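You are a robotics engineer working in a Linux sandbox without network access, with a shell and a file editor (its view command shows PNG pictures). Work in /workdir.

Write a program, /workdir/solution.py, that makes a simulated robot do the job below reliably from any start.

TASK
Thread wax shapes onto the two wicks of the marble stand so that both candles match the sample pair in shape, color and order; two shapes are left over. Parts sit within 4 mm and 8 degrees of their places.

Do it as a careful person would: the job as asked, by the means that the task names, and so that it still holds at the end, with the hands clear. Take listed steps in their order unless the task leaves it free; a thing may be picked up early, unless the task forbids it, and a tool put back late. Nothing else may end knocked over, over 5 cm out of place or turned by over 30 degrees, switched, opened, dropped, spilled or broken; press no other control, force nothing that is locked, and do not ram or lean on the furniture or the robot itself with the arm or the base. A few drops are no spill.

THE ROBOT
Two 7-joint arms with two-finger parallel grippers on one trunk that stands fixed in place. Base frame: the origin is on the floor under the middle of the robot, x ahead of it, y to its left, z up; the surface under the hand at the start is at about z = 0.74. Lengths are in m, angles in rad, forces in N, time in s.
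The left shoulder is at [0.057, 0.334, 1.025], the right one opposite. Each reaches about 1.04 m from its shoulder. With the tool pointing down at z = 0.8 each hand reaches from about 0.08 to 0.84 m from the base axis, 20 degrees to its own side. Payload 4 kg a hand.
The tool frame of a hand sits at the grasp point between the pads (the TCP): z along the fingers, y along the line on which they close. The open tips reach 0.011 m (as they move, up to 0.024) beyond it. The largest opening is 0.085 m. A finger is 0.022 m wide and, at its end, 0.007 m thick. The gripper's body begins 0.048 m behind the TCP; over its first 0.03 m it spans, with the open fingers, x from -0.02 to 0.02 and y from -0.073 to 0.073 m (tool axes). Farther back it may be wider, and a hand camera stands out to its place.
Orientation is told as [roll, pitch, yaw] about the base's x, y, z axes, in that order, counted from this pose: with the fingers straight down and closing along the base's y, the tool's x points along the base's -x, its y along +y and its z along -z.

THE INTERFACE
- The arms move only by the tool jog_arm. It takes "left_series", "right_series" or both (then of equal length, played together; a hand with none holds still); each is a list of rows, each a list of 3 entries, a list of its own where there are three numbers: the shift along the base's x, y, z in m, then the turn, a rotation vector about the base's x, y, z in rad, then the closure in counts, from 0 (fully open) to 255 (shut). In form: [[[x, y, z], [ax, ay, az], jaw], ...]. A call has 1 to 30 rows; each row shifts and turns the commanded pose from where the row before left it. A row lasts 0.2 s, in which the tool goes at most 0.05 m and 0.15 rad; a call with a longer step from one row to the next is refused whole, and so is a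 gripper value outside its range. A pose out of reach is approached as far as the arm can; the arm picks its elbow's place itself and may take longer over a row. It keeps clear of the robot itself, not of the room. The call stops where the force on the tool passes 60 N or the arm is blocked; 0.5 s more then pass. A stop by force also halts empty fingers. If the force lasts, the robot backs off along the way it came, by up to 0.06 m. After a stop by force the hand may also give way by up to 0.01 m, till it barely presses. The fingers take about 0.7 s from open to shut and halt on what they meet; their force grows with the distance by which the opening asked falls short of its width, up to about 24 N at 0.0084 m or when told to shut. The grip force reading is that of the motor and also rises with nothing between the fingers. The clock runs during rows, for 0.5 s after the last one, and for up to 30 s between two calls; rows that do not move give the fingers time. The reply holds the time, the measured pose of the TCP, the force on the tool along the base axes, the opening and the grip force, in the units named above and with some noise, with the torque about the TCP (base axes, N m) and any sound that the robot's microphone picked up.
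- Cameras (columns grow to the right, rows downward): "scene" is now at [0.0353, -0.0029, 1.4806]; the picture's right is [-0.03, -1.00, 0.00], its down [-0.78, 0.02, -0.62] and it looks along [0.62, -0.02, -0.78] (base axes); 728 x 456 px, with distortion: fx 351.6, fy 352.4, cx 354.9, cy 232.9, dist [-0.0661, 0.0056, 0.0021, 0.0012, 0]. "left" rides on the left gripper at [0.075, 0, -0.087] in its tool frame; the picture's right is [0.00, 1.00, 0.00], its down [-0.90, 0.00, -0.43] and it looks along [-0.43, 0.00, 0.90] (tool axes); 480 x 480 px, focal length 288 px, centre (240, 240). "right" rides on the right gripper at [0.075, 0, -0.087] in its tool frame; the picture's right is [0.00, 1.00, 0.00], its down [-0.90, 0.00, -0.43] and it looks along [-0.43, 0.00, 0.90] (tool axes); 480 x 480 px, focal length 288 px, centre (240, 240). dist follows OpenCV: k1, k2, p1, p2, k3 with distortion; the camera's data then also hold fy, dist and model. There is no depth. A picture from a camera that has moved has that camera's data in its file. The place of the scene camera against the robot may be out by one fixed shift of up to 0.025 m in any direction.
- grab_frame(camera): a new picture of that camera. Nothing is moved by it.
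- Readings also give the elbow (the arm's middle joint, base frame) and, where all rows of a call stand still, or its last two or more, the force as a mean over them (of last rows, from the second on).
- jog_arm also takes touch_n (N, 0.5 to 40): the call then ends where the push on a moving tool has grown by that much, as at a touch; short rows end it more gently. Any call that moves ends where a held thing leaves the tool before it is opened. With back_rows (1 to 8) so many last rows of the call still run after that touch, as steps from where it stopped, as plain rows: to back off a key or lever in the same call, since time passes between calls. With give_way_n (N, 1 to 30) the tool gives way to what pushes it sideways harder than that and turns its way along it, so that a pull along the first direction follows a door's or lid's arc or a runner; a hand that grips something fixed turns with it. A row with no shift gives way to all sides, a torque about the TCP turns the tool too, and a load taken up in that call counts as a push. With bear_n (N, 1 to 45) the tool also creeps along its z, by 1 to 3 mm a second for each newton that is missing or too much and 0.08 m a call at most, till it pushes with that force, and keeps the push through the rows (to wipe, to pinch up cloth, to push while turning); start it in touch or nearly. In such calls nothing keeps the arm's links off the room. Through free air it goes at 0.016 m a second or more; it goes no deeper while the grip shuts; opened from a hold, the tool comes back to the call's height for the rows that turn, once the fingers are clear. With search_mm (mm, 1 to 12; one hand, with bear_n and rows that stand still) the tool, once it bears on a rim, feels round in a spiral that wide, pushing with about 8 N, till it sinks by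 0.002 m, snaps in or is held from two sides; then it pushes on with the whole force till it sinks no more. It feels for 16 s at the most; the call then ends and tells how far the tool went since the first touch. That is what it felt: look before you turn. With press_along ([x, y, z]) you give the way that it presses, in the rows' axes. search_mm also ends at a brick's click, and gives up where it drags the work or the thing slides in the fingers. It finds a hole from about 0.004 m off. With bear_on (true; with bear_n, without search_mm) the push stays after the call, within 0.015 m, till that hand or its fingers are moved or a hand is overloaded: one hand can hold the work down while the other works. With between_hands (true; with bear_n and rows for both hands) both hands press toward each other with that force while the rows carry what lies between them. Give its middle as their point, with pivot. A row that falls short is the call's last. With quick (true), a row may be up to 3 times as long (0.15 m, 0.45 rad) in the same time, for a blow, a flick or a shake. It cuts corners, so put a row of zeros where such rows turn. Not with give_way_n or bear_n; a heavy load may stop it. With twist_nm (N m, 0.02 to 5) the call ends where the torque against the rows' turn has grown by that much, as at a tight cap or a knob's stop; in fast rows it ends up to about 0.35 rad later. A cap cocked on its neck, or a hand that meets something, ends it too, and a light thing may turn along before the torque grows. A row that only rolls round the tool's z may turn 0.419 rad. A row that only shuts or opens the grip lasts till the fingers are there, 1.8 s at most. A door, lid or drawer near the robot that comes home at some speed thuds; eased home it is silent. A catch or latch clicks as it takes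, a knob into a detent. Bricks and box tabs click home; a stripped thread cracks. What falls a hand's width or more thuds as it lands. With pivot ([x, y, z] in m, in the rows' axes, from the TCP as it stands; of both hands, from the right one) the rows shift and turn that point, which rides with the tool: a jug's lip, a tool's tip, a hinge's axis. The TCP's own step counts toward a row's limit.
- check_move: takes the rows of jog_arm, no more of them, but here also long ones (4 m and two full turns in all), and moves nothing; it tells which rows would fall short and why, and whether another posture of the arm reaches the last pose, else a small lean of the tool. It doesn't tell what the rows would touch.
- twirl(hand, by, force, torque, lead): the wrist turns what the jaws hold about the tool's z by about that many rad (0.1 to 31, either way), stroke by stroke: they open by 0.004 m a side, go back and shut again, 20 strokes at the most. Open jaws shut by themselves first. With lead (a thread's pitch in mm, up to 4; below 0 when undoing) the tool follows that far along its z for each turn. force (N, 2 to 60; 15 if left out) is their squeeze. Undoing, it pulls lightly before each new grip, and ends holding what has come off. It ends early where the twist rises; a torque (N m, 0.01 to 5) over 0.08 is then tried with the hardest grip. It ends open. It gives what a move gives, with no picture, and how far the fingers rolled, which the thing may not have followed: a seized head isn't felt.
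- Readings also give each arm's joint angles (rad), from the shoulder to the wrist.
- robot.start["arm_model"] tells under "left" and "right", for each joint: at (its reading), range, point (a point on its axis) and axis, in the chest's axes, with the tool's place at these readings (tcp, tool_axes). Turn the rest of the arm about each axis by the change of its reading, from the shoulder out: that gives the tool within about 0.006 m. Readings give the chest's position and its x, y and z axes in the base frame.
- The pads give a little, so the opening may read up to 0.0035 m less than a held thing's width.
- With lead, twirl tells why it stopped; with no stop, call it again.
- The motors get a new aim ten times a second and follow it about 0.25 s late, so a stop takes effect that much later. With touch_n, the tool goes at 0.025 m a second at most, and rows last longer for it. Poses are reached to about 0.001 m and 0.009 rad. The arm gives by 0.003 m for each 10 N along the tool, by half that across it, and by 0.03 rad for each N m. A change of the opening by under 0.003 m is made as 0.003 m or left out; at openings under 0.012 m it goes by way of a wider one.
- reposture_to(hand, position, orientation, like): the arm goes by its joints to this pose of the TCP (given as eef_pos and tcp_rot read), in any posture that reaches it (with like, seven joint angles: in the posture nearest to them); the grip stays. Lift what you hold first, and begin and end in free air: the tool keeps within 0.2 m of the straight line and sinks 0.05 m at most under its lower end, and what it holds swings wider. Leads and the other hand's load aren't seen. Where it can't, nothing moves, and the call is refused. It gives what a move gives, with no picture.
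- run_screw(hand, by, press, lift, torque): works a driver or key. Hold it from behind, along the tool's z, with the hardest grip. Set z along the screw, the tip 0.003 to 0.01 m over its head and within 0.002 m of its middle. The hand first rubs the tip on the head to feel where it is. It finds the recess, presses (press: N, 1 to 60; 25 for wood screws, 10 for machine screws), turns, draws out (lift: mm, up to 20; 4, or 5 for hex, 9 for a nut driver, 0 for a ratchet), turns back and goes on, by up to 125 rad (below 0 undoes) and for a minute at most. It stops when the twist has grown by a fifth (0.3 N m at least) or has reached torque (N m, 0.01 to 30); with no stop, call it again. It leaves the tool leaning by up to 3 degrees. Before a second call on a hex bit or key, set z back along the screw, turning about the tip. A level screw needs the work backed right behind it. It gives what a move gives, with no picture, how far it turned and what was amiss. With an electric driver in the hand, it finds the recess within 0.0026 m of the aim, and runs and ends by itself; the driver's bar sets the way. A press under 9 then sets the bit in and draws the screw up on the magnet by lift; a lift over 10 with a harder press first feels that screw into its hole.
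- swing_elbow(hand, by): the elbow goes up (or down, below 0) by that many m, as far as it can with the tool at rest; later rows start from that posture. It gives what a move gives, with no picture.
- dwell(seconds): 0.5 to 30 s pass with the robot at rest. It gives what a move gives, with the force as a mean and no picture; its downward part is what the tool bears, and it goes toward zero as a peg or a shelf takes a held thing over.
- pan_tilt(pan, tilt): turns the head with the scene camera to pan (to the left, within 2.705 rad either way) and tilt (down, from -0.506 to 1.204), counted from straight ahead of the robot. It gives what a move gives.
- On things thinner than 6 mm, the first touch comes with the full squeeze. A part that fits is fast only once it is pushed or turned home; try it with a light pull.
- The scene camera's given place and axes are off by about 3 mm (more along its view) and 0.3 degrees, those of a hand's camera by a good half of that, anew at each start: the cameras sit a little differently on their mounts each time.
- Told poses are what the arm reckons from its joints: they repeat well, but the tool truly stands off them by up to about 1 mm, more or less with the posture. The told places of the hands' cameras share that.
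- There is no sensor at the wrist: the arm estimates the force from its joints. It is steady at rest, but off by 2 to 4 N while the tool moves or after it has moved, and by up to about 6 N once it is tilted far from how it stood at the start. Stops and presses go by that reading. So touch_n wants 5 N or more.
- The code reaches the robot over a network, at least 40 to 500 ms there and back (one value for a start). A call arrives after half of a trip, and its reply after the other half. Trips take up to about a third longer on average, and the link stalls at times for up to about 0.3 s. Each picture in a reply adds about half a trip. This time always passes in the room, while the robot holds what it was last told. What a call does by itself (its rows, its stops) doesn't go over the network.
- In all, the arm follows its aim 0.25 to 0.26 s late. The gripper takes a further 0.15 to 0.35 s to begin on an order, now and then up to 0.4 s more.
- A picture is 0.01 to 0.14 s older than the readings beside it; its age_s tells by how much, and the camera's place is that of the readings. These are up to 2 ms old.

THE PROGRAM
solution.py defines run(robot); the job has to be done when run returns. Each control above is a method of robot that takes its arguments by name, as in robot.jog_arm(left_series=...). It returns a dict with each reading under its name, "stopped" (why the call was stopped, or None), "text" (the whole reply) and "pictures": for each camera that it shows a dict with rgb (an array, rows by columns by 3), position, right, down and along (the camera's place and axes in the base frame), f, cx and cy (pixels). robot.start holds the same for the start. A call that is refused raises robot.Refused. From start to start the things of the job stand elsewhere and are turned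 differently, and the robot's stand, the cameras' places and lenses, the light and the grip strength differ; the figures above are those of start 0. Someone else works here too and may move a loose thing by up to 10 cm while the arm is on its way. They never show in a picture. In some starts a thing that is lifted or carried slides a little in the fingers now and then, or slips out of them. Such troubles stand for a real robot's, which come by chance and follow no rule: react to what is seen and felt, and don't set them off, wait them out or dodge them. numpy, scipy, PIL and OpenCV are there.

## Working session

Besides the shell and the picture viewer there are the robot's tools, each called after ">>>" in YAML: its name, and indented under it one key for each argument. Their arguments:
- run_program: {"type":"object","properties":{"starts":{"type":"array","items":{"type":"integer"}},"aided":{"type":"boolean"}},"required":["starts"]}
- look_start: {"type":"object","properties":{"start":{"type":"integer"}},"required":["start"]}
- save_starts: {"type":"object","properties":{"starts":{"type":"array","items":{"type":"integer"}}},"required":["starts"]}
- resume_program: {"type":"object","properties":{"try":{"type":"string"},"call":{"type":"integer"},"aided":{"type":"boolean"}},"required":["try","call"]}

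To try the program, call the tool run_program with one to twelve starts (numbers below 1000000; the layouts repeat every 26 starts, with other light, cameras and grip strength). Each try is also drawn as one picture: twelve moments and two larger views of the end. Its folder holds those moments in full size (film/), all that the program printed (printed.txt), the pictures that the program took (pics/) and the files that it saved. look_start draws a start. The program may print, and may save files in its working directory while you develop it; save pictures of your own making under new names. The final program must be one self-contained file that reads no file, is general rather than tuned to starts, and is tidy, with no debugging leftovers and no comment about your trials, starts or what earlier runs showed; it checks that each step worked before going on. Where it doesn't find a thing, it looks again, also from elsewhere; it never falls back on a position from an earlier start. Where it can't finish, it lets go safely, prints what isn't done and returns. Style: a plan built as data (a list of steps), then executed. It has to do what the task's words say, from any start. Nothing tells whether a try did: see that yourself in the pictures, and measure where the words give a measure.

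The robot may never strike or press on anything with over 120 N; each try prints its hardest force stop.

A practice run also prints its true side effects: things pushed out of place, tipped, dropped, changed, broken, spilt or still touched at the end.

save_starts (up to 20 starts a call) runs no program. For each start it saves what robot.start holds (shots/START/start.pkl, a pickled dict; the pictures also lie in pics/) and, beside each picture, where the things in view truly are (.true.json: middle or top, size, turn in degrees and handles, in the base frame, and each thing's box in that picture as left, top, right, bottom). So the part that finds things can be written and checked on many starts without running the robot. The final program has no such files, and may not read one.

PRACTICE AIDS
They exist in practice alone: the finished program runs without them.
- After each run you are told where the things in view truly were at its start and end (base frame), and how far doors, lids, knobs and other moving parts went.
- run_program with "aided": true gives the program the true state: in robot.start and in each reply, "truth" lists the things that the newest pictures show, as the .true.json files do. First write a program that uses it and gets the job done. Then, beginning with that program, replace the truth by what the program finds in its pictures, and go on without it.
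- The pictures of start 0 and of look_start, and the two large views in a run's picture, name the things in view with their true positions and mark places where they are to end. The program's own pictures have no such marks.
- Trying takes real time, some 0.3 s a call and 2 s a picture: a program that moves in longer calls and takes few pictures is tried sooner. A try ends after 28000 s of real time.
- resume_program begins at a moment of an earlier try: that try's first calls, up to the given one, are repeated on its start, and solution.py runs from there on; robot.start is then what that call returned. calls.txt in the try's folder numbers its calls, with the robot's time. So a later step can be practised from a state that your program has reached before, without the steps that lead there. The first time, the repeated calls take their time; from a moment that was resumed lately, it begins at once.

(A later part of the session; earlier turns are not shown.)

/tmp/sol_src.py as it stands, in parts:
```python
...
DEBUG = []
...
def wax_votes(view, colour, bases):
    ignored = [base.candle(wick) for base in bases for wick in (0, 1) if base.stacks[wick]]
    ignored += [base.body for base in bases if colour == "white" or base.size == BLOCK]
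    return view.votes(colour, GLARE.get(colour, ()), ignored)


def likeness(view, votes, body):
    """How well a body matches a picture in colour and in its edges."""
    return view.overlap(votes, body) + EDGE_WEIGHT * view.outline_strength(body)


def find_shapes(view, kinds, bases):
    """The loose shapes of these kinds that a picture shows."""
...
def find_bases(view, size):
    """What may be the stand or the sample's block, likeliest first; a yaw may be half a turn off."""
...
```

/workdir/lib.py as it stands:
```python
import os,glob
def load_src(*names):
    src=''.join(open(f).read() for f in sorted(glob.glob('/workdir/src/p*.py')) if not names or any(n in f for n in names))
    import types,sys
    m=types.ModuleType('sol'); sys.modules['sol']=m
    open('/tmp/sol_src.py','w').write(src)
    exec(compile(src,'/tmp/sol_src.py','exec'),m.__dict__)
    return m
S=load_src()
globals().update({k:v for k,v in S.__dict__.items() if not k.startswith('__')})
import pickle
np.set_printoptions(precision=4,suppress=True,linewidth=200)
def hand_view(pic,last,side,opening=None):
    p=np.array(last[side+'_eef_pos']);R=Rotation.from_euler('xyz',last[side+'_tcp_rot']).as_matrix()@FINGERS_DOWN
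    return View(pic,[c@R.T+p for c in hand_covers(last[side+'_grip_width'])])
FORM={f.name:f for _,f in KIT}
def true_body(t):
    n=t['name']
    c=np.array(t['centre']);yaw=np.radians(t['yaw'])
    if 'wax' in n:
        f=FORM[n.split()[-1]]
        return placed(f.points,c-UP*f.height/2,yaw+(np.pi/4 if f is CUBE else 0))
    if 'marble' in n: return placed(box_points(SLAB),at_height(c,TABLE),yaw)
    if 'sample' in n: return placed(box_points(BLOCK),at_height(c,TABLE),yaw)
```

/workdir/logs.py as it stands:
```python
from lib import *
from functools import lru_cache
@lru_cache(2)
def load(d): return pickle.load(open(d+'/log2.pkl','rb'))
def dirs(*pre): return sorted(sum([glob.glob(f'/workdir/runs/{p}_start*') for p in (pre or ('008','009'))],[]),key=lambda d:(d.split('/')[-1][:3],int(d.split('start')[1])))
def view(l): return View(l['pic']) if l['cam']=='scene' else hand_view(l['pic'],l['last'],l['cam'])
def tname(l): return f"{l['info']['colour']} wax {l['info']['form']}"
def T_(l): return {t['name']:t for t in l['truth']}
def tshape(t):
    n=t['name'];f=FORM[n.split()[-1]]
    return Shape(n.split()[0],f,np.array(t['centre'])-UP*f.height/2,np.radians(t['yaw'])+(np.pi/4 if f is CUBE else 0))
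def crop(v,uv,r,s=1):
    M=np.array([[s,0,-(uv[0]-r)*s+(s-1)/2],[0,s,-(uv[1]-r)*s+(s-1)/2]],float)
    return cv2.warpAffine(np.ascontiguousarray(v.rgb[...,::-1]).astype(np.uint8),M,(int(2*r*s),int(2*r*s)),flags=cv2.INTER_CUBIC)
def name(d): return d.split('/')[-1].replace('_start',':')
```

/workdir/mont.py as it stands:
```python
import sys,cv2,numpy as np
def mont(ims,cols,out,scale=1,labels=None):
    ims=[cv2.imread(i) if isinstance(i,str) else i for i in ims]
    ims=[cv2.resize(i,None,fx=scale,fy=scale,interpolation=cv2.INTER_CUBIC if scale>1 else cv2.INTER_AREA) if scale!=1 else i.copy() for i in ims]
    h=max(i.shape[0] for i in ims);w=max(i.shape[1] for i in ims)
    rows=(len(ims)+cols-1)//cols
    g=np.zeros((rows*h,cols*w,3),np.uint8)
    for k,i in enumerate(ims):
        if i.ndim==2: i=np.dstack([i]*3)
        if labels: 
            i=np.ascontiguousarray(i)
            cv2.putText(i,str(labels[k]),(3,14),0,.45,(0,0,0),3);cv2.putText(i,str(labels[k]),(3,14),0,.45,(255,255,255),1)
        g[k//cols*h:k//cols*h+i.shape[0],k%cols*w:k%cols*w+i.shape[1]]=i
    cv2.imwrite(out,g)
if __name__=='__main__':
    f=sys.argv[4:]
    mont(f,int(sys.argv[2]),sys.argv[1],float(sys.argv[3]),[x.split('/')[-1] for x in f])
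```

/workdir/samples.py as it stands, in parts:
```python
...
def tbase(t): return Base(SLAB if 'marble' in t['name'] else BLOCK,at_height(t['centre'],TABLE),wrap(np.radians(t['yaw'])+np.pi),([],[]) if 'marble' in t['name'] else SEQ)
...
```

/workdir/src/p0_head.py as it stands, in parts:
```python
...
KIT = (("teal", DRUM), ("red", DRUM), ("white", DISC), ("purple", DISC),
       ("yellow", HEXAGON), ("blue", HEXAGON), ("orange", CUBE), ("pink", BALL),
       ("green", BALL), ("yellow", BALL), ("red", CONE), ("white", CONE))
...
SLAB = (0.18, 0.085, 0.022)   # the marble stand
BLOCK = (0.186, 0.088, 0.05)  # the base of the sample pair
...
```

>>> run_program:
  starts: [32,40,41,42,43,44,45,46,48,49,50,51]
  aided: true

```text
start 32: the program ran to its end; ended at 49 s after 23 calls; force stops 0; side effects: none; picture: runs/010_start32/film.png
truly, at the start (base frame, m): marble candle stand middle [0.708, 0.106, 0.819], turned 129.0 degrees; teal wax drum middle [0.617, -0.22, 0.75], turned 45.0 degrees; white wax disc middle [0.483, 0.192, 0.747], turned 46.0 degrees; pink wax ball middle [0.756, -0.235, 0.756], turned -95.0 degrees; yellow wax hexagon middle [0.536, -0.026, 0.748], turned -105.0 degrees; purple wax disc middle [0.614, -0.338, 0.747], turned -13.0 degrees; red wax cone middle [0.487, -0.166, 0.755], turned -30.0 degrees; blue wax hexagon middle [0.612, 0.316, 0.748], turned -96.0 degrees; orange wax cube middle [0.54, 0.076, 0.753], turned 156.0 degrees; green wax ball middle [0.784, 0.401, 0.756], turned 176.0 degrees; white wax cone middle [0.682, 0.441, 0.755], turned 87.0 degrees; yellow wax ball middle [0.616, -0.138, 0.756], turned -64.0 degrees; red wax drum middle [0.521, 0.323, 0.75], turned -29.0 degrees; sample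 candle pair middle [0.901, 0.274, 0.834], turned -107.0 degrees; pillar mold leaflet middle [0.911, -0.14, 0.873], turned 90.0 degrees; carousel leaflet middle [0.84, 0.621, 0.873], turned 180.0 degrees
truly, at the end (base frame, m): marble candle stand middle [0.708, 0.106, 0.819], turned 129.0 degrees; teal wax drum middle [0.617, -0.22, 0.75], turned 45.0 degrees; white wax disc middle [0.483, 0.192, 0.747], turned 46.0 degrees; pink wax ball middle [0.756, -0.235, 0.756], turned -95.0 degrees; yellow wax hexagon middle [0.536, -0.026, 0.748], turned -105.0 degrees; purple wax disc middle [0.614, -0.338, 0.747], turned -13.0 degrees; red wax cone middle [0.487, -0.166, 0.755], turned -30.0 degrees; blue wax hexagon middle [0.612, 0.316, 0.748], turned -96.0 degrees; orange wax cube middle [0.54, 0.076, 0.753], turned 156.0 degrees; green wax ball middle [0.784, 0.401, 0.756], turned 176.0 degrees; white wax cone middle [0.682, 0.441, 0.755], turned 87.0 degrees; yellow wax ball middle [0.616, -0.138, 0.756], turned -64.0 degrees; pillar mold leaflet middle [0.911, -0.14, 0.873], turned 90.0 degrees; fall candle middle [0.857, -0.54, 0.824], turned -85.0 degrees; red wax drum middle [0.521, 0.323, 0.75], turned -29.0 degrees; sample candle pair middle [0.901, 0.274, 0.834], turned -107.0 degrees

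start 40: the program ran to its end; ended at 38 s after 23 calls; force stops 0; side effects: none; picture: runs/010_start40/film.png
truly, at the start (base frame, m): marble candle stand middle [0.605, -0.06, 0.819], turned -112.0 degrees; teal wax drum middle [0.445, -0.013, 0.75], turned 34.0 degrees; white wax disc middle [0.664, 0.168, 0.747], turned -92.0 degrees; pink wax ball middle [0.499, -0.33, 0.756], turned -6.0 degrees; yellow wax hexagon middle [0.708, -0.388, 0.748], turned -45.0 degrees; purple wax disc middle [0.445, -0.258, 0.747], turned 71.0 degrees; red wax cone middle [0.536, -0.413, 0.755], turned 0.0 degrees; blue wax hexagon middle [0.734, -0.07, 0.748], turned -17.0 degrees; orange wax cube middle [0.629, 0.307, 0.753], turned -123.0 degrees; green wax ball middle [0.795, 0.015, 0.756], turned -35.0 degrees; white wax cone middle [0.448, 0.188, 0.755], turned -172.0 degrees; red wax drum middle [0.521, 0.223, 0.75], turned -29.0 degrees; yellow wax ball middle [0.616, -0.238, 0.756], turned -64.0 degrees; sample candle pair middle [0.842, 0.179, 0.834], turned -72.0 degrees
truly, at the end (base frame, m): marble candle stand middle [0.605, -0.06, 0.819], turned -112.0 degrees; teal wax drum middle [0.445, -0.013, 0.75], turned 34.0 degrees; white wax disc middle [0.664, 0.168, 0.747], turned -92.0 degrees; pink wax ball middle [0.499, -0.33, 0.756], turned -6.0 degrees; yellow wax hexagon middle [0.708, -0.388, 0.748], turned -45.0 degrees; purple wax disc middle [0.445, -0.258, 0.747], turned 71.0 degrees; red wax cone middle [0.536, -0.413, 0.755], turned 0.0 degrees; blue wax hexagon middle [0.734, -0.07, 0.748], turned -17.0 degrees; orange wax cube middle [0.629, 0.307, 0.753], turned -123.0 degrees; green wax ball middle [0.795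, 0.015, 0.756], turned -35.0 degrees; yellow wax ball middle [0.616, -0.238, 0.756], turned -64.0 degrees; fall candle middle [0.857, -0.64, 0.824], turned -85.0 degrees

start 41: the program crashed; ended at 32 s after 13 calls; force stops 0; side effects: none; picture: runs/010_start41/film.png
truly, at the start (base frame, m): marble candle stand middle [0.561, -0.01, 0.819], turned 89.0 degrees; teal wax drum middle [0.669, -0.287, 0.75], turned -106.0 degrees; white wax disc middle [0.737, 0.288, 0.747], turned -178.0 degrees; pink wax ball middle [0.74, -0.093, 0.756], turned 93.0 degrees; yellow wax hexagon middle [0.703, 0.038, 0.748], turned 37.0 degrees; purple wax disc middle [0.562, -0.26, 0.747], turned -101.0 degrees; red wax cone middle [0.576, 0.16, 0.755], turned 151.0 degrees; blue wax hexagon middle [0.794, 0.05, 0.748], turned 128.0 degrees; orange wax cube middle [0.585, 0.228, 0.753], turned -82.0 degrees; green wax ball middle [0.693, 0.192, 0.756], turned -53.0 degrees; white wax cone middle [0.817, 0.297, 0.755], turned 63.0 degrees; yellow wax ball middle [0.666, -0.138, 0.756], turned -64.0 degrees; red wax drum middle [0.571, 0.323, 0.75], turned -29.0 degrees; carousel leaflet middle [0.89, 0.621, 0.873], turned 180.0 degrees
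truly, at the end (base frame, m): marble candle stand middle [0.561, -0.01, 0.819], turned 89.0 degrees; teal wax drum middle [0.669, -0.287, 0.75], turned -106.0 degrees; white wax disc middle [0.737, 0.288, 0.747], turned -178.0 degrees; pink wax ball middle [0.74, -0.093, 0.756], turned 93.0 degrees; yellow wax hexagon middle [0.703, 0.038, 0.748], turned 37.0 degrees; purple wax disc middle [0.562, -0.26, 0.747], turned -101.0 degrees; red wax cone middle [0.576, 0.16, 0.755], turned 151.0 degrees; blue wax hexagon middle [0.794, 0.05, 0.748], turned 128.0 degrees; orange wax cube middle [0.585, 0.228, 0.753], turned -82.0 degrees; green wax ball middle [0.693, 0.192, 0.756], turned -53.0 degrees; white wax cone middle [0.817, 0.297, 0.755], turned 63.0 degrees; red wax drum middle [0.571, 0.323, 0.75], turned -29.0 degrees; yellow wax ball middle [0.666, -0.138, 0.756], turned -64.0 degrees; fall candle middle [0.907, -0.54, 0.824], turned -85.0 degrees
Traceback (most recent call last):
  File "solution.py", line 761, in run
    try: job(R)
         ~~~^^^
  File "solution.py", line 777, in job
    sample=B['sample'];stand=B['stand']
           ~^^^^^^^^^^
KeyError: 'sample'

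start 42: the program ran to its end; ended at 38 s after 23 calls; force stops 0; side effects: none; picture: runs/010_start42/film.png
truly, at the start (base frame, m): marble candle stand middle [0.652, 0.028, 0.819], turned 140.0 degrees; teal wax drum middle [0.509, -0.099, 0.75], turned 29.0 degrees; white wax disc middle [0.622, 0.236, 0.747], turned 172.0 degrees; pink wax ball middle [0.497, -0.202, 0.756], turned 1.0 degrees; yellow wax hexagon middle [0.719, -0.339, 0.748], turned 79.0 degrees; purple wax disc middle [0.471, 0.006, 0.747], turned -140.0 degrees; red wax cone middle [0.461, -0.326, 0.755], turned 22.0 degrees; blue wax hexagon middle [0.727, 0.168, 0.748], turned -114.0 degrees; orange wax cube middle [0.662, 0.321, 0.753], turned -58.0 degrees; green wax ball middle [0.735, 0.363, 0.756], turned 96.0 degrees; white wax cone middle [0.482, 0.239, 0.755], turned -68.0 degrees; yellow wax ball middle [0.616, -0.138, 0.756], turned -64.0 degrees; red wax drum middle [0.521, 0.323, 0.75], turned -29.0 degrees
truly, at the end (base frame, m): marble candle stand middle [0.652, 0.028, 0.819], turned 140.0 degrees; teal wax drum middle [0.509, -0.099, 0.75], turned 29.0 degrees; white wax disc middle [0.622, 0.236, 0.747], turned 172.0 degrees; pink wax ball middle [0.497, -0.202, 0.756], turned 1.0 degrees; yellow wax hexagon middle [0.719, -0.339, 0.748], turned 79.0 degrees; purple wax disc middle [0.471, 0.006, 0.747], turned -140.0 degrees; red wax cone middle [0.461, -0.326, 0.755], turned 22.0 degrees; blue wax hexagon middle [0.727, 0.168, 0.748], turned -114.0 degrees; orange wax cube middle [0.662, 0.321, 0.753], turned -58.0 degrees; green wax ball middle [0.735, 0.363, 0.756], turned 96.0 degrees; white wax cone middle [0.482, 0.239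, 0.755], turned -68.0 degrees; yellow wax ball middle [0.616, -0.138, 0.756], turned -64.0 degrees; fall candle middle [0.857, -0.54, 0.824], turned -85.0 degrees; pillar mold leaflet middle [0.911, -0.14, 0.873], turned 90.0 degrees; red wax drum middle [0.521, 0.323, 0.75], turned -29.0 degrees

start 43: the program ran to its end; ended at 38 s after 23 calls; force stops 0; side effects: none; picture: runs/010_start43/film.png
truly, at the start (base frame, m): marble candle stand middle [0.711, -0.044, 0.819], turned -72.0 degrees; teal wax drum middle [0.511, -0.02, 0.75], turned -170.0 degrees; white wax disc middle [0.725, 0.267, 0.747], turned -98.0 degrees; pink wax ball middle [0.681, -0.325, 0.756], turned 110.0 degrees; yellow wax hexagon middle [0.835, 0.029, 0.748], turned -94.0 degrees; purple wax disc middle [0.554, -0.196, 0.747], turned 33.0 degrees; red wax cone middle [0.754, -0.379, 0.755], turned -168.0 degrees; blue wax hexagon middle [0.497, 0.191, 0.748], turned 7.0 degrees; orange wax cube middle [0.715, 0.168, 0.753], turned 83.0 degrees; green wax ball middle [0.568, 0.101, 0.756], turned -39.0 degrees; white wax cone middle [0.711, 0.102, 0.755], turned -14.0 degrees; red wax drum middle [0.571, 0.223, 0.75], turned -29.0 degrees; yellow wax ball middle [0.666, -0.238, 0.756], turned -64.0 degrees
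truly, at the end (base frame, m): marble candle stand middle [0.711, -0.044, 0.819], turned -72.0 degrees; teal wax drum middle [0.511, -0.02, 0.75], turned -170.0 degrees; white wax disc middle [0.725, 0.267, 0.747], turned -98.0 degrees; pink wax ball middle [0.681, -0.325, 0.756], turned 110.0 degrees; yellow wax hexagon middle [0.835, 0.029, 0.748], turned -94.0 degrees; purple wax disc middle [0.554, -0.196, 0.747], turned 33.0 degrees; red wax cone middle [0.754, -0.379, 0.755], turned -168.0 degrees; blue wax hexagon middle [0.497, 0.191, 0.748], turned 7.0 degrees; orange wax cube middle [0.715, 0.168, 0.753], turned 83.0 degrees; green wax ball middle [0.568, 0.101, 0.756], turned -39.0 degrees; white wax cone middle [0.711, 0.102, 0.755], turned -14.0 degrees; yellow wax ball middle [0.666, -0.238, 0.756], turned -64.0 degrees; pillar mold leaflet middle [0.961, -0.24, 0.873], turned 90.0 degrees; red wax drum middle [0.571, 0.223, 0.75], turned -29.0 degrees; sample candle pair middle [0.94, 0.102, 0.834], turned -99.0 degrees; fall candle middle [0.907, -0.64, 0.824], turned -85.0 degrees

start 44: the program ran to its end; ended at 42 s after 23 calls; force stops 0; side effects: none; picture: runs/010_start44/film.png
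truly, at the start (base frame, m): marble candle stand middle [0.709, 0.015, 0.819], turned -92.0 degrees; teal wax drum middle [0.705, -0.237, 0.75], turned -176.0 degrees; white wax disc middle [0.734, 0.237, 0.747], turned 44.0 degrees; pink wax ball middle [0.46, -0.243, 0.756], turned -100.0 degrees; yellow wax hexagon middle [0.539, -0.154, 0.748], turned 147.0 degrees; purple wax disc middle [0.592, -0.311, 0.747], turned -60.0 degrees; red wax cone middle [0.518, -0.066, 0.755], turned 85.0 degrees; blue wax hexagon middle [0.648, 0.255, 0.748], turned 9.0 degrees; orange wax cube middle [0.612, 0.376, 0.753], turned 98.0 degrees; green wax ball middle [0.787, 0.34, 0.756], turned 3.0 degrees; white wax cone middle [0.604, 0.066, 0.755], turned 144.0 degrees; yellow wax ball middle [0.616, -0.138, 0.756], turned -64.0 degrees; red wax drum middle [0.521, 0.323, 0.75], turned -29.0 degrees
truly, at the end (base frame, m): marble candle stand middle [0.709, 0.015, 0.819], turned -92.0 degrees; teal wax drum middle [0.705, -0.237, 0.75], turned -176.0 degrees; white wax disc middle [0.734, 0.237, 0.747], turned 44.0 degrees; pink wax ball middle [0.46, -0.243, 0.756], turned -100.0 degrees; yellow wax hexagon middle [0.539, -0.154, 0.748], turned 147.0 degrees; purple wax disc middle [0.592, -0.311, 0.747], turned -60.0 degrees; red wax cone middle [0.518, -0.066, 0.755], turned 85.0 degrees; blue wax hexagon middle [0.648, 0.255, 0.748], turned 9.0 degrees; orange wax cube middle [0.612, 0.376, 0.753], turned 98.0 degrees; green wax ball middle [0.787, 0.34, 0.756], turned 3.0 degrees; white wax cone middle [0.604, 0.066, 0.755], turned 144.0 degrees; yellow wax ball middle [0.616, -0.138, 0.756], turned -64.0 degrees; pillar mold leaflet middle [0.911, -0.14,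 0.873], turned 90.0 degrees; fall candle middle [0.857, -0.54, 0.824], turned -85.0 degrees; red wax drum middle [0.521, 0.323, 0.75], turned -29.0 degrees; sample candle pair middle [0.885, 0.225, 0.834], turned -93.0 degrees

start 45: the program ran to its end; ended at 40 s after 23 calls; force stops 0; side effects: none; picture: runs/010_start45/film.png
truly, at the start (base frame, m): marble candle stand middle [0.609, 0.017, 0.819], turned 98.0 degrees; teal wax drum middle [0.463, -0.291, 0.75], turned -28.0 degrees; white wax disc middle [0.692, 0.216, 0.747], turned 149.0 degrees; pink wax ball middle [0.751, -0.102, 0.756], turned -95.0 degrees; yellow wax hexagon middle [0.759, -0.257, 0.748], turned -46.0 degrees; purple wax disc middle [0.515, -0.208, 0.747], turned 57.0 degrees; red wax cone middle [0.612, -0.272, 0.755], turned 171.0 degrees; blue wax hexagon middle [0.737, -0.017, 0.748], turned -31.0 degrees; orange wax cube middle [0.833, 0.366, 0.753], turned 28.0 degrees; green wax ball middle [0.485, 0.024, 0.756], turned -66.0 degrees; white wax cone middle [0.5, 0.158, 0.755], turned 81.0 degrees; red wax drum middle [0.521, 0.273, 0.75], turned -29.0 degrees; yellow wax ball middle [0.616, -0.188, 0.756], turned -64.0 degrees
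truly, at the end (base frame, m): marble candle stand middle [0.609, 0.017, 0.819], turned 98.0 degrees; teal wax drum middle [0.463, -0.291, 0.75], turned -28.0 degrees; white wax disc middle [0.692, 0.216, 0.747], turned 149.0 degrees; pink wax ball middle [0.751, -0.102, 0.756], turned -95.0 degrees; yellow wax hexagon middle [0.759, -0.257, 0.748], turned -46.0 degrees; purple wax disc middle [0.515, -0.208, 0.747], turned 57.0 degrees; red wax cone middle [0.612, -0.272, 0.755], turned 171.0 degrees; blue wax hexagon middle [0.737, -0.017, 0.748], turned -31.0 degrees; orange wax cube middle [0.833, 0.366, 0.753], turned 28.0 degrees; green wax ball middle [0.485, 0.024, 0.756], turned -66.0 degrees; white wax cone middle [0.5, 0.158, 0.755], turned 81.0 degrees; yellow wax ball middle [0.616, -0.188, 0.756], turned -64.0 degrees; red wax drum middle [0.521, 0.273, 0.75], turned -29.0 degrees; fall candle middle [0.857, -0.59, 0.824], turned -85.0 degrees

start 46: the program crashed; ended at 26 s after 13 calls; force stops 0; side effects: none; picture: runs/010_start46/film.png
truly, at the start (base frame, m): marble candle stand middle [0.739, -0.099, 0.819], turned 25.0 degrees; teal wax drum middle [0.767, -0.253, 0.75], turned 154.0 degrees; white wax disc middle [0.711, 0.032, 0.747], turned -152.0 degrees; pink wax ball middle [0.719, -0.458, 0.756], turned 154.0 degrees; yellow wax hexagon middle [0.583, -0.209, 0.748], turned -109.0 degrees; purple wax disc middle [0.561, -0.407, 0.747], turned -68.0 degrees; red wax cone middle [0.578, 0.025, 0.755], turned -16.0 degrees; blue wax hexagon middle [0.763, 0.239, 0.748], turned -60.0 degrees; orange wax cube middle [0.681, 0.206, 0.753], turned -9.0 degrees; green wax ball middle [0.742, 0.12, 0.756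], turned 35.0 degrees; white wax cone middle [0.522, -0.07, 0.755], turned -18.0 degrees; yellow wax ball middle [0.666, -0.238, 0.756], turned -64.0 degrees; red wax drum middle [0.571, 0.223, 0.75], turned -29.0 degrees
truly, at the end (base frame, m): marble candle stand middle [0.739, -0.099, 0.819], turned 25.0 degrees; teal wax drum middle [0.767, -0.253, 0.75], turned 154.0 degrees; white wax disc middle [0.711, 0.032, 0.747], turned -152.0 degrees; pink wax ball middle [0.719, -0.458, 0.756], turned 154.0 degrees; yellow wax hexagon middle [0.583, -0.209, 0.748], turned -109.0 degrees; purple wax disc middle [0.561, -0.407, 0.747], turned -68.0 degrees; red wax cone middle [0.578, 0.025, 0.755], turned -16.0 degrees; blue wax hexagon middle [0.763, 0.239, 0.748], turned -60.0 degrees; orange wax cube middle [0.681, 0.206, 0.753], turned -9.0 degrees; green wax ball middle [0.742, 0.12, 0.756], turned 35.0 degrees; white wax cone middle [0.522, -0.07, 0.755], turned -18.0 degrees; red wax drum middle [0.571, 0.223, 0.75], turned -29.0 degrees; fall candle middle [0.907, -0.64, 0.824], turned -85.0 degrees; yellow wax ball middle [0.666, -0.238, 0.756], turned -64.0 degrees
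Traceback (most recent call last):
  File "solution.py", line 761, in run
    try: job(R)
         ~~~^^^
  File "solution.py", line 777, in job
    sample=B['sample'];stand=B['stand']
           ~^^^^^^^^^^
KeyError: 'sample'

start 48: the program ran to its end; ended at 40 s after 23 calls; force stops 0; side effects: none; picture: runs/010_start48/film.png
truly, at the start (base frame, m): marble candle stand middle [0.639, 0.063, 0.819], turned 177.0 degrees; teal wax drum middle [0.759, -0.092, 0.75], turned 105.0 degrees; white wax disc middle [0.496, 0.122, 0.747], turned 154.0 degrees; pink wax ball middle [0.661, -0.363, 0.756], turned 20.0 degrees; yellow wax hexagon middle [0.742, -0.333, 0.748], turned -132.0 degrees; purple wax disc middle [0.475, -0.244, 0.747], turned 122.0 degrees; red wax cone middle [0.627, -0.042, 0.755], turned -42.0 degrees; blue wax hexagon middle [0.462, 0.007, 0.748], turned -178.0 degrees; orange wax cube middle [0.684, 0.177, 0.753], turned -41.0 degrees; green wax ball middle [0.695, -0.043, 0.756], turned 89.0 degrees; white wax cone middle [0.685, 0.287, 0.755], turned 51.0 degrees; red wax drum middle [0.521, 0.223, 0.75], turned -29.0 degrees; yellow wax ball middle [0.616, -0.238, 0.756], turned -64.0 degrees
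truly, at the end (base frame, m): marble candle stand middle [0.639, 0.063, 0.819], turned 177.0 degrees; teal wax drum middle [0.759, -0.092, 0.75], turned 105.0 degrees; white wax disc middle [0.496, 0.122, 0.747], turned 154.0 degrees; pink wax ball middle [0.661, -0.363, 0.756], turned 20.0 degrees; yellow wax hexagon middle [0.742, -0.333, 0.748], turned -132.0 degrees; purple wax disc middle [0.475, -0.244, 0.747], turned 122.0 degrees; red wax cone middle [0.627, -0.042, 0.755], turned -42.0 degrees; blue wax hexagon middle [0.462, 0.007, 0.748], turned -178.0 degrees; orange wax cube middle [0.684, 0.177, 0.753], turned -41.0 degrees; green wax ball middle [0.695, -0.043, 0.756], turned 89.0 degrees; white wax cone middle [0.685, 0.287, 0.755], turned 51.0 degrees; red wax drum middle [0.521, 0.223, 0.75], turned -29.0 degrees; sample candle pair middle [0.892, 0.14, 0.834], turned -84.0 degrees; fall candle middle [0.857, -0.64, 0.824], turned -85.0 degrees; yellow wax ball middle [0.616, -0.238, 0.756], turned -64.0 degrees

start 49: the program ran to its end; ended at 41 s after 23 calls; force stops 0; side effects: none; picture: runs/010_start49/film.png
truly, at the start (base frame, m): marble candle stand middle [0.573, 0.13, 0.819], turned 88.0 degrees; teal wax drum middle [0.729, -0.15, 0.75], turned 105.0 degrees; white wax disc middle [0.696, 0.121, 0.747], turned -48.0 degrees; pink wax ball middle [0.612, -0.249, 0.756], turned 47.0 degrees; yellow wax hexagon middle [0.482, -0.077, 0.748], turned -42.0 degrees; purple wax disc middle [0.484, -0.254, 0.747], turned 115.0 degrees; red wax cone middle [0.689, -0.353, 0.755], turned 67.0 degrees; blue wax hexagon middle [0.758, 0.028, 0.748], turned 104.0 degrees; orange wax cube middle [0.665,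 0.307, 0.753], turned -55.0 degrees; green wax ball middle [0.773, 0.392, 0.756], turned -100.0 degrees; white wax cone middle [0.673, 0.029, 0.755], turned 139.0 degrees; red wax drum middle [0.521, 0.323, 0.75], turned -29.0 degrees; yellow wax ball middle [0.616, -0.138, 0.756], turned -64.0 degrees
truly, at the end (base frame, m): marble candle stand middle [0.573, 0.13, 0.819], turned 88.0 degrees; teal wax drum middle [0.729, -0.15, 0.75], turned 105.0 degrees; white wax disc middle [0.696, 0.121, 0.747], turned -48.0 degrees; pink wax ball middle [0.612, -0.249, 0.756], turned 47.0 degrees; yellow wax hexagon middle [0.482, -0.077, 0.748], turned -42.0 degrees; purple wax disc middle [0.484, -0.254, 0.747], turned 115.0 degrees; red wax cone middle [0.689, -0.353, 0.755], turned 67.0 degrees; blue wax hexagon middle [0.758, 0.028, 0.748], turned 104.0 degrees; orange wax cube middle [0.665, 0.307, 0.753], turned -55.0 degrees; green wax ball middle [0.773, 0.392, 0.756], turned -100.0 degrees; white wax cone middle [0.673, 0.029, 0.755], turned 139.0 degrees; red wax drum middle [0.521, 0.323, 0.75], turned -29.0 degrees; yellow wax ball middle [0.616, -0.138, 0.756], turned -64.0 degrees; fall candle middle [0.857, -0.54, 0.824], turned -85.0 degrees

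start 50: the program crashed; ended at 32 s after 13 calls; force stops 0; side effects: none; picture: runs/010_start50/film.png
truly, at the start (base frame, m): marble candle stand middle [0.682, -0.027, 0.819], turned 82.0 degrees; teal wax drum middle [0.569, -0.136, 0.75], turned -17.0 degrees; white wax disc middle [0.655, 0.15, 0.747], turned 54.0 degrees; pink wax ball middle [0.54, -0.341, 0.756], turned -89.0 degrees; yellow wax hexagon middle [0.765, -0.318, 0.748], turned 78.0 degrees; purple wax disc middle [0.533, -0.217, 0.747], turned -151.0 degrees; red wax cone middle [0.497, 0.005, 0.755], turned 132.0 degrees; blue wax hexagon middle [0.659, 0.289, 0.748], turned -46.0 degrees; orange wax cube middle [0.84, 0.073, 0.753], turned -84.0 degrees; green wax ball middle [0.838, 0.221, 0.756], turned -177.0 degrees; white wax cone middle [0.582, 0.036, 0.755], turned -125.0 degrees; yellow wax ball middle [0.666, -0.238, 0.756], turned -64.0 degrees; red wax drum middle [0.571, 0.223, 0.75], turned -29.0 degrees
truly, at the end (base frame, m): marble candle stand middle [0.682, -0.027, 0.819], turned 82.0 degrees; teal wax drum middle [0.569, -0.136, 0.75], turned -17.0 degrees; white wax disc middle [0.655, 0.15, 0.747], turned 54.0 degrees; pink wax ball middle [0.54, -0.341, 0.756], turned -89.0 degrees; yellow wax hexagon middle [0.765, -0.318, 0.748], turned 78.0 degrees; purple wax disc middle [0.533, -0.217, 0.747], turned -151.0 degrees; red wax cone middle [0.497, 0.005, 0.755], turned 132.0 degrees; blue wax hexagon middle [0.659, 0.289, 0.748], turned -46.0 degrees; orange wax cube middle [0.84, 0.073, 0.753], turned -84.0 degrees; green wax ball middle [0.838, 0.221, 0.756], turned -177.0 degrees; white wax cone middle [0.582, 0.036, 0.755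], turned -125.0 degrees; red wax drum middle [0.571, 0.223, 0.75], turned -29.0 degrees; fall candle middle [0.907, -0.64, 0.824], turned -85.0 degrees; yellow wax ball middle [0.666, -0.238, 0.756], turned -64.0 degrees
Traceback (most recent call last):
  File "solution.py", line 761, in run
    try: job(R)
         ~~~^^^
  File "solution.py", line 777, in job
    sample=B['sample'];stand=B['stand']
           ~^^^^^^^^^^
KeyError: 'sample'

start 51: the program ran to its end; ended at 37 s after 23 calls; force stops 0; side effects: none; picture: runs/010_start51/film.png
truly, at the start (base frame, m): marble candle stand middle [0.667, 0.002, 0.819], turned 158.0 degrees; teal wax drum middle [0.468, -0.297, 0.75], turned 175.0 degrees; white wax disc middle [0.793, 0.123, 0.747], turned 166.0 degrees; pink wax ball middle [0.708, -0.373, 0.756], turned 123.0 degrees; yellow wax hexagon middle [0.622, -0.326, 0.748], turned 169.0 degrees; purple wax disc middle [0.506, -0.215, 0.747], turned 156.0 degrees; red wax cone middle [0.68, -0.13, 0.755], turned -128.0 degrees; blue wax hexagon middle [0.505, 0.05, 0.748], turned -113.0 degrees; orange wax cube middle [0.641, 0.199, 0.753], turned 147.0 degrees; green wax ball middle [0.661, 0.303, 0.756], turned -6.0 degrees; white wax cone middle [0.493, -0.142, 0.755], turned -166.0 degrees; red wax drum middle [0.521, 0.223, 0.75], turned -29.0 degrees; yellow wax ball middle [0.616, -0.238, 0.756], turned -64.0 degrees
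truly, at the end (base frame, m): marble candle stand middle [0.667, 0.002, 0.819], turned 158.0 degrees; teal wax drum middle [0.468, -0.297, 0.75], turned 175.0 degrees; white wax disc middle [0.793, 0.123, 0.747], turned 166.0 degrees; pink wax ball middle [0.708, -0.373, 0.756], turned 123.0 degrees; yellow wax hexagon middle [0.622, -0.326, 0.748], turned 169.0 degrees; purple wax disc middle [0.506, -0.215, 0.747], turned 156.0 degrees; red wax cone middle [0.68, -0.13, 0.755], turned -128.0 degrees; blue wax hexagon middle [0.505, 0.05, 0.748], turned -113.0 degrees; orange wax cube middle [0.641, 0.199, 0.753], turned 147.0 degrees; green wax ball middle [0.661, 0.303, 0.756], turned -6.0 degrees; white wax cone middle [0.493, -0.142, 0.755], turned -166.0 degrees; red wax drum middle [0.521, 0.223, 0.75], turned -29.0 degrees; sample candle pair middle [0.92, 0.106, 0.834], turned -97.0 degrees; fall candle middle [0.857, -0.64, 0.824], turned -85.0 degrees; yellow wax ball middle [0.616, -0.238, 0.756], turned -64.0 degrees
```

```bash
cd /workdir; cat > t_show.py <<'EOF'
from logs import *
from mont import mont
import sys
ims=[];labs=[]
for s in sys.argv[2:]:
    log,_=load(glob.glob('/workdir/runs/'+s)[0])
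    for l in log:
        if l['tag'] in sys.argv[1].split(','): ims.append(np.ascontiguousarray(l['pic']['rgb'][...,::-1]));labs.append(f"{s} {l['n']} {l['tag']}")
mont(ims,4,'v/a.png',0.75,labs)
EOF
python t_show.py survey 010_start41 010_start46 010_start43
```

```text
(no output)
```

View /workdir/v/a.png

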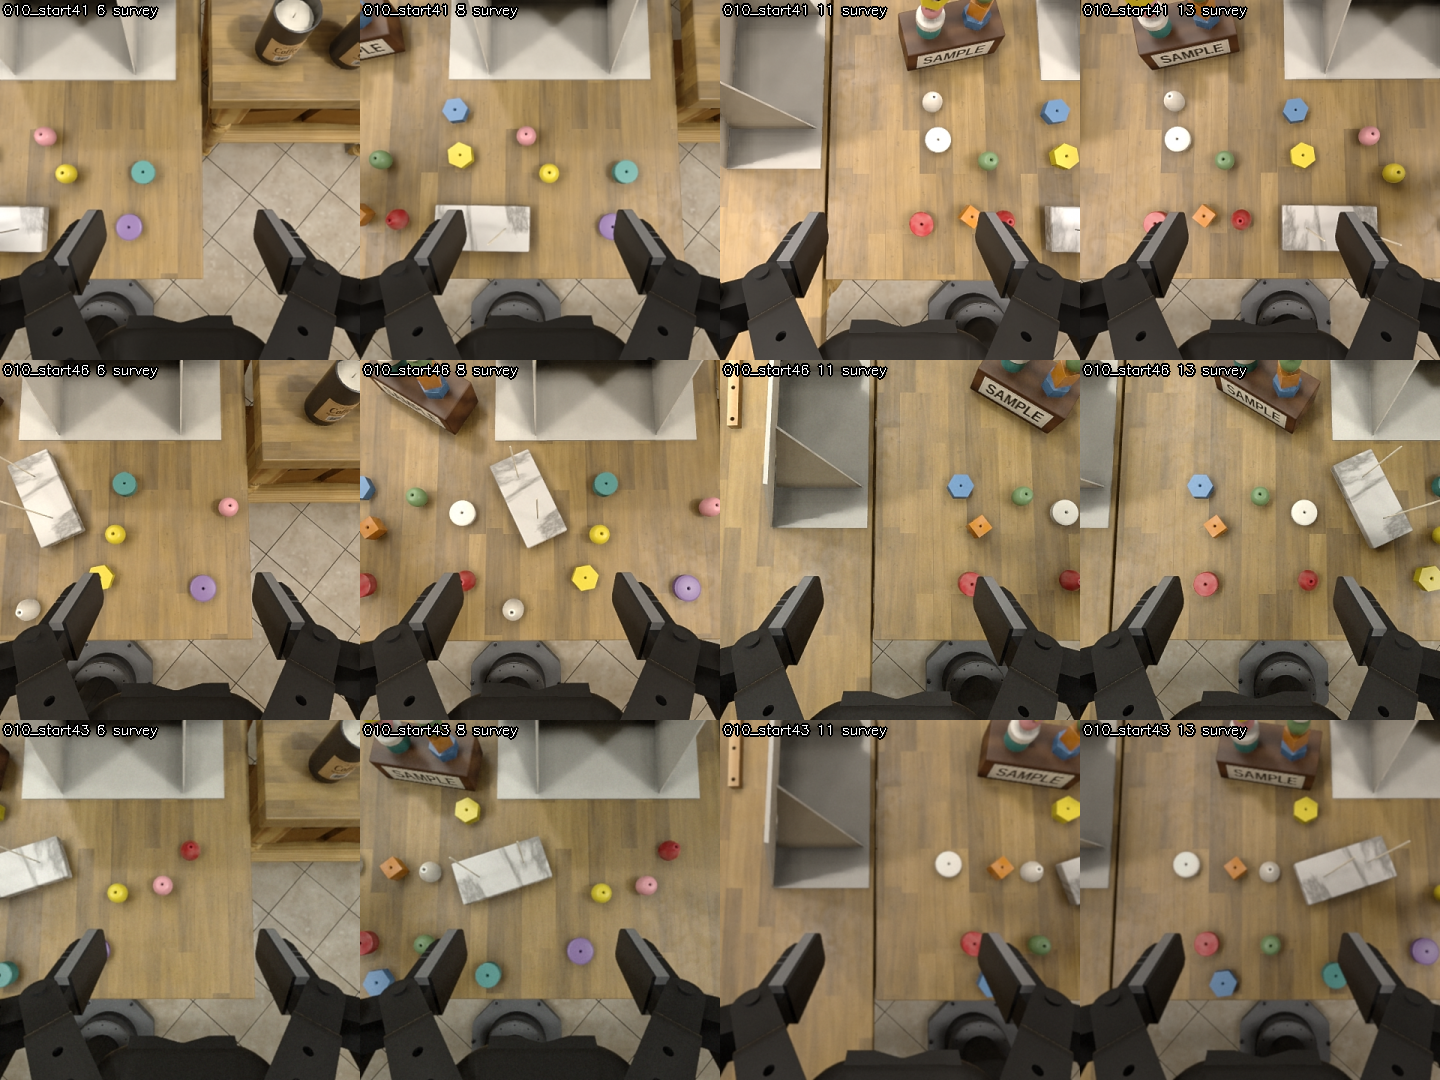

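```bash
cd /workdir; cat > t_survey.py <<'EOF'
from samples import *
import time
from multiprocessing import Pool
def one(d):
    log,_=load(d);T={};out=[name(d)]
    for l in log: T.update(T_(l))
    V=[view(l) for l in log if l['tag']=='survey'][:4]
    t0=time.time();bases=[]
    for size,n in((SLAB,'marble candle stand'),(BLOCK,'sample candle pair')):
        tb=tbase(T[n]) if n in T else None
        if tb: bases.append(tb)
        o=[]
        for v in V:
            find_bases(v,size)
            o.append(' '.join(('%.2f%s'%(s,'*' if tb and np.linalg.norm(p-tb.position[:2])<.02 else str(p))) for p,s in DEBUG if s>.45 or tb and np.linalg.norm(p-tb.position[:2])<.02))
        out.append('  '+n[:6]+': '+' | '.join(o))
    t1=time.time();cnt={k:0 for k in KIT};o=[]
    for i,v in enumerate(V):
        for s in find_shapes(v,KIT,bases):
            t=T.get(f'{s.colour} wax {s.form.name}')
            e=np.linalg.norm((tshape(t).position-s.position)[:2]) if t else 9
            if e>.006: o.append(f'v{i} {s} {s.position[:2].round(2)} e{e*1e3:.0f} s{likeness(v,wax_votes(v,s.colour,bases),s.body):.2f}')
            else: cnt[s.kind]+=1
    out.append('  '+''.join(map(str,cnt.values()))+' '+'; '.join(o)+f' t{t1-t0:.1f} {time.time()-t1:.1f}')
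    return '\n'.join(out)
with Pool(6) as p: print('\n'.join(p.map(one,dirs(*sys.argv[1:]))))
EOF
nproc; OMP_NUM_THREADS=1 python t_survey.py 010
```

```text
2
010:32
  marble: 0.47[1.05, -0.08] 0.47[1.05, -0.08] 0.63[0.88, -0.04] 0.47[1.05, -0.08] 0.47[1.05, -0.08] | 0.88* 0.84[0.62, -0.43] 0.84[0.62, -0.44] 0.84[0.62, -0.43] 0.88* | 0.87* 0.82[0.91, 0.03] 0.82[0.91, 0.03] 0.82[0.91, 0.03] 0.87* | 0.93* 0.74[0.69, 0.12] 0.61[0.86, -0.19] 0.69[0.72, 0.09] 0.50[0.96, 0.31]
  sample:  | 0.49* 0.48* 0.48[0.92, 0.25] | 0.72* 0.72* 0.72* 0.72* 0.72* | 0.62* 0.62* 0.62*
  311232132312 v0 white disc [0.95 0.  ] e503 s0.58; v0 white cone [ 0.44 -0.52] e995 s0.62; v1 orange cube [ 0.77 -0.41] e537 s0.67; v1 white cone [ 0.55 -0.46] e907 s0.59; v2 white disc [ 1.03 -0.  ] e580 s0.59 t14.7 8.2
010:40
  marble: 0.84* 0.83[0.6, -0.08] 0.84* 0.83[0.6, -0.08] 0.71[0.91, -0.4] | 1.02* 1.02* 0.95* 0.73[0.91, -0.07] 0.64[0.91, -0.4] | 0.24* | 0.91* 0.91* 0.91* 0.46[0.55, -0.1] 0.67[0.91, -0.07]
  sample:  | 0.52* 0.52* 0.48* 0.52* | 0.77* 0.77* 0.77* 0.77* | 0.60* 0.60*
  223223213312 v0 white disc [ 0.44 -0.53] e728 s0.69; v0 white cone [ 0.44 -0.52] e712 s0.73; v1 white cone [ 0.84 -0.43] e726 s0.58 t15.6 8.1
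010:41
  marble: 0.59* 0.56[0.54, -0.07] 0.54[0.54, -0.04] 0.59* 0.56[0.42, -0.28] | 0.89* 0.88[0.63, -0.44] 0.89* 0.65[0.42, -0.2] 0.88[0.63, -0.44] | 0.93[0.96, 0.03] 0.93[0.96, 0.03] 0.93[0.96, 0.03] 0.93[0.96, 0.03] 0.59[0.42, 0.4] | 0.84* 0.62[0.42, 0.2] 0.84* 0.67[0.96, -0.2] 0.62[0.42, 0.2]
  sample:  | 0.48[1.0, 0.23] 0.46[0.95, 0.26] 0.48[1.01, 0.23] 0.48[1.0, 0.23] | 0.81[0.95, 0.26] 0.81[0.95, 0.26] 0.81[0.95, 0.26] 0.81[0.95, 0.26] 0.81[0.95, 0.26] | 0.68[0.95, 0.26] 0.68[0.95, 0.26] 0.68[0.95, 0.26] 0.68[0.95, 0.26]
  212233333322 v0 white disc [1.01 0.01] e391 s0.61; v0 orange cube [ 0.78 -0.5 ] e754 s0.60; v1 white disc [0.44 0.04] e390 s0.68; v1 white cone [ 0.44 -0.28] e691 s0.65 t15.1 9.3
010:42
  marble: 0.46[1.06, -0.08] 0.46[1.06, -0.08] 0.63[0.88, -0.04] 0.42* | 0.96* 0.82[0.61, -0.44] 0.96* 0.82[0.62, -0.44] 0.96* | 0.83[0.91, 0.03] 0.84* 0.83[0.91, 0.03] 0.80* 0.70[0.62, 0.05] | 0.99* 0.82* 0.81* 0.61[0.86, -0.2]
  sample:  | 0.53* 0.48* 0.53* 0.46[0.95, 0.2] | 0.77* 0.77* 0.48[0.91, 0.18] 0.77* 0.48[0.91, 0.18] | 0.66* 0.66* 0.66*
  113223222312 v0 white disc [ 0.84 -0.32] e600 s0.59; v0 white cone [ 0.43 -0.52] e765 s0.62; v1 orange cube [ 0.77 -0.41] e739 s0.60; v1 white cone [ 0.55 -0.45] e693 s0.60 t14.9 7.4
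010:43
  marble: 0.80* 0.78* 0.78[0.96, -0.4] 0.64[0.42, -0.38] 0.67[0.42, -0.44] | 0.98* 0.98* 0.66[0.42, -0.21] 0.79[0.96, -0.08] 0.66[0.42, -0.21] | 0.53[0.42, 0.32] 0.38* 0.53[0.42, 0.32] | 1.01* 1.01* 0.60[0.42, 0.2] 1.01* 0.60[0.42, 0.2]
  sample:  | 0.62* 0.62* 0.62* | 0.71* 0.71* 0.48[0.94, 0.03] 0.71* 0.48[0.93, 0.03] | 0.70* 0.70* 0.70* 0.70* 0.70*
  222231323222 v0 white disc [ 0.89 -0.43] e713 s0.59; v0 orange cube [ 0.8  -0.52] e692 s0.55; v0 white cone [ 0.43 -0.53] e689 s0.62; v1 white disc [0.44 0.04] e367 s0.67; v2 red cone [0.57 0.22] e628 s0.76; v2 white cone [0.71 0.1 ] e7 s0.98 t15.3 8.5
010:44
  marble: 0.50[1.06, -0.08] 0.61* 0.50[1.06, -0.08] 0.61* 0.63[0.88, -0.04] | 0.99* 0.82[0.61, -0.44] 0.49[1.05, -0.12] 0.99* 0.50[1.05, -0.18] | 0.78* 0.82[0.91, 0.03] 0.78* 0.82[0.91, 0.03] 0.82[0.91, 0.03] | 0.99* 0.99* 0.99* 0.62[0.87, -0.2]
  sample:  | 0.47* 0.48* 0.47* 0.47* | 0.79* 0.79* 0.51[0.88, 0.17] 0.79* 0.79* | 0.66* 0.66* 0.66*
  313212222313 v0 white disc [0.95 0.  ] e318 s0.58; v0 white cone [ 0.44 -0.52] e610 s0.62; v1 orange cube [ 0.77 -0.41] e802 s0.61 t14.7 8.0
010:45
  marble: 0.63* 0.67[0.9, -0.04] 0.59* 0.59* 0.51[0.57, -0.04] | 0.94* 0.94* 0.94* 0.47[0.96, 0.27] 0.71[0.91, -0.03] | 0.75* 0.67[0.56, 0.05] 0.75* 0.58[0.91, -0.02] 0.67[0.56, 0.05] | 0.99* 0.99* 0.99* 0.68[0.89, -0.02] 0.70[0.86, -0.07]
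  sample:  | 0.62* 0.62* 0.62* 0.62* 0.61* | 0.76* 0.54[0.88, 0.08] 0.54[0.87, 0.09] 0.76* 0.76* | 0.71* 0.71* 0.71* 0.71*
  213223232321 v0 white disc [ 0.68 -0.48] e693 s0.60; v0 white cone [ 0.43 -0.53] e687 s0.62; v1 orange cube [ 0.78 -0.47] e837 s0.62; v1 white cone [ 0.69 -0.47] e656 s0.66; v2 white cone [0.9  0.01] e430 s0.63 t15.7 8.4
010:46
  marble: 0.89* 0.89* 0.79[0.96, -0.4] 0.60[0.42, -0.4] 0.64[0.42, -0.44] | 0.94* 0.65[0.42, -0.2] 0.90* 0.65[0.42, -0.2] 0.73[0.95, -0.39] | 0.55[0.42, 0.32] 0.55[0.42, 0.32] 0.48[0.42, 0.28] 0.55[0.42, 0.32] | 0.91* 0.91* 0.60[0.42, 0.2] 0.60[0.42, 0.2] 0.60[0.42, 0.2]
  sample:  | 0.71[0.96, 0.11] 0.62[0.95, 0.09] 0.71[0.96, 0.11] | 0.76[0.97, 0.11] 0.76[0.97, 0.11] 0.76[0.97, 0.11] 0.76[0.97, 0.11] 0.76[0.97, 0.11] | 0.73[0.97, 0.11] 0.73[0.97, 0.11] 0.46[1.03, 0.13] 0.73[0.97, 0.11]
  233223323231 v0 white disc [ 0.44 -0.51] e607 s0.61; v0 orange cube [ 0.91 -0.51] e749 s0.57; v0 white cone [ 0.43 -0.33] e272 s0.57; v2 white cone [0.44 0.39] e470 s0.68; v3 yellow ball [ 0.58 -0.19] e93 s0.70; v3 white cone [0.44 0.28] e357 s0.69 t15.4 9.1
010:48
  marble: 0.70[0.89, -0.4] 0.63[0.9, -0.08] 0.71[0.86, -0.35] | 0.88* 0.88* 0.88* 0.71[0.91, -0.07] | 0.97* 0.97* 0.97* 0.97* 0.62[0.69, 0.01] | 1.03* 1.03* 1.03* 0.69[0.91, -0.07] 0.70[0.86, -0.12]
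  sample:  | 0.59* | 0.76* 0.76* 0.46[0.9, 0.07] 0.46[0.9, 0.07] | 0.63* 0.63* 0.63*
  311222323232 v0 white disc [ 1.01 -0.  ] e532 s0.63; v0 white cone [ 0.44 -0.52] e847 s0.73; v1 white disc [ 1.01 -0.47] e788 s0.63; v1 white cone [ 0.83 -0.05] e365 s0.58; v2 white disc [0.65 0.45] e361 s0.60; v2 red cone [0.52 0.22] e287 s0.74 t14.5 8.1
010:49
  marble: 0.64[0.88, -0.04] 0.46[1.06, -0.08] 0.68[0.89, -0.31] 0.46[1.06, -0.08] 0.71[0.86, -0.26] | 0.83[0.61, -0.44] 0.80* 0.80* 0.80* 0.83[0.61, -0.44] | 0.79[0.9, 0.03] 0.72* 0.79[0.9, 0.03] 0.61[0.57, 0.1] 0.79[0.9, 0.03] | 1.00* 1.00* 1.00* 0.61[0.87, -0.2]
  sample:  | 0.51* 0.51* 0.51* 0.51* | 0.82* 0.82* 0.50[0.91, 0.17] 0.82* | 0.67* 0.67* 0.68*
  313213222323 v0 white disc [ 0.45 -0.43] e605 s0.57; v0 white cone [ 0.44 -0.52] e601 s0.62; v1 orange cube [ 0.88 -0.42] e758 s0.60 t15.1 7.7
010:50
  marble: 0.72* 0.77[0.96, -0.4] 0.72[0.95, -0.08] 0.72* 0.59[0.42, -0.39] | 0.99* 0.65[0.42, -0.2] 0.78[0.96, -0.08] 0.99* 0.99* | 0.56* 0.56[0.42, 0.32] 0.55* 0.56* | 0.98* 0.98* 0.98* 0.60[0.42, 0.21] 0.60[0.42, 0.21]
  sample:  | 0.64[0.96, 0.14] 0.64[0.96, 0.14] 0.64[0.96, 0.14] | 0.78[0.96, 0.15] 0.78[0.96, 0.15] 0.78[0.96, 0.15] 0.78[0.96, 0.15] 0.46[0.96, 0.08] | 0.73[0.96, 0.15] 0.73[0.96, 0.15] 0.73[0.96, 0.15] 0.73[0.96, 0.15] 0.73[0.96, 0.15]
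  323322313322 v0 white disc [ 0.45 -0.51] e695 s0.65; v0 orange cube [ 0.9  -0.51] e585 s0.58; v0 white cone [ 0.62 -0.04] e85 s0.60; v1 white cone [0.44 0.05] e143 s0.65; v2 red cone [0.57 0.22] e231 s0.78 t15.6 8.0
010:51
  marble: 0.59* 0.70[0.89, -0.4] 0.50[0.73, 0.04] 0.57* | 0.96* 0.96* 0.96* 0.49[1.06, -0.23] 0.64[0.62, 0.02] | 0.70* 0.70* 0.48[0.61, -0.03] 0.70* 0.70* | 1.01* 1.01* 1.01* 0.66[0.88, -0.07] 0.63[0.63, 0.02]
  sample:  | 0.61* 0.62* 0.62* 0.61* | 0.76* 0.76* 0.51[0.91, 0.03] 0.51[0.91, 0.04] 0.76* | 0.69* 0.69* 0.69* 0.69* 0.69*
  223211322231 v0 white disc [ 0.44 -0.52] e736 s0.71; v0 orange cube [ 0.88 -0.51] e746 s0.59; v0 white cone [ 0.43 -0.52] e382 s0.71; v1 yellow hexagon [ 0.62 -0.32] e6 s0.95; v2 white cone [0.65 0.44] e605 s0.58; v3 white cone [0.65 0.44] e603 s0.59 t15.8 7.1
```

```bash
cd /workdir; python t_show.py block,sample,sample2,stand 010_start32 010_start43 010_start48; python - <<'EOF'
import cv2
a=cv2.imread('/workdir/v/a.png');print(a.shape)
EOF
```

```text
(1440, 1440, 3)
```

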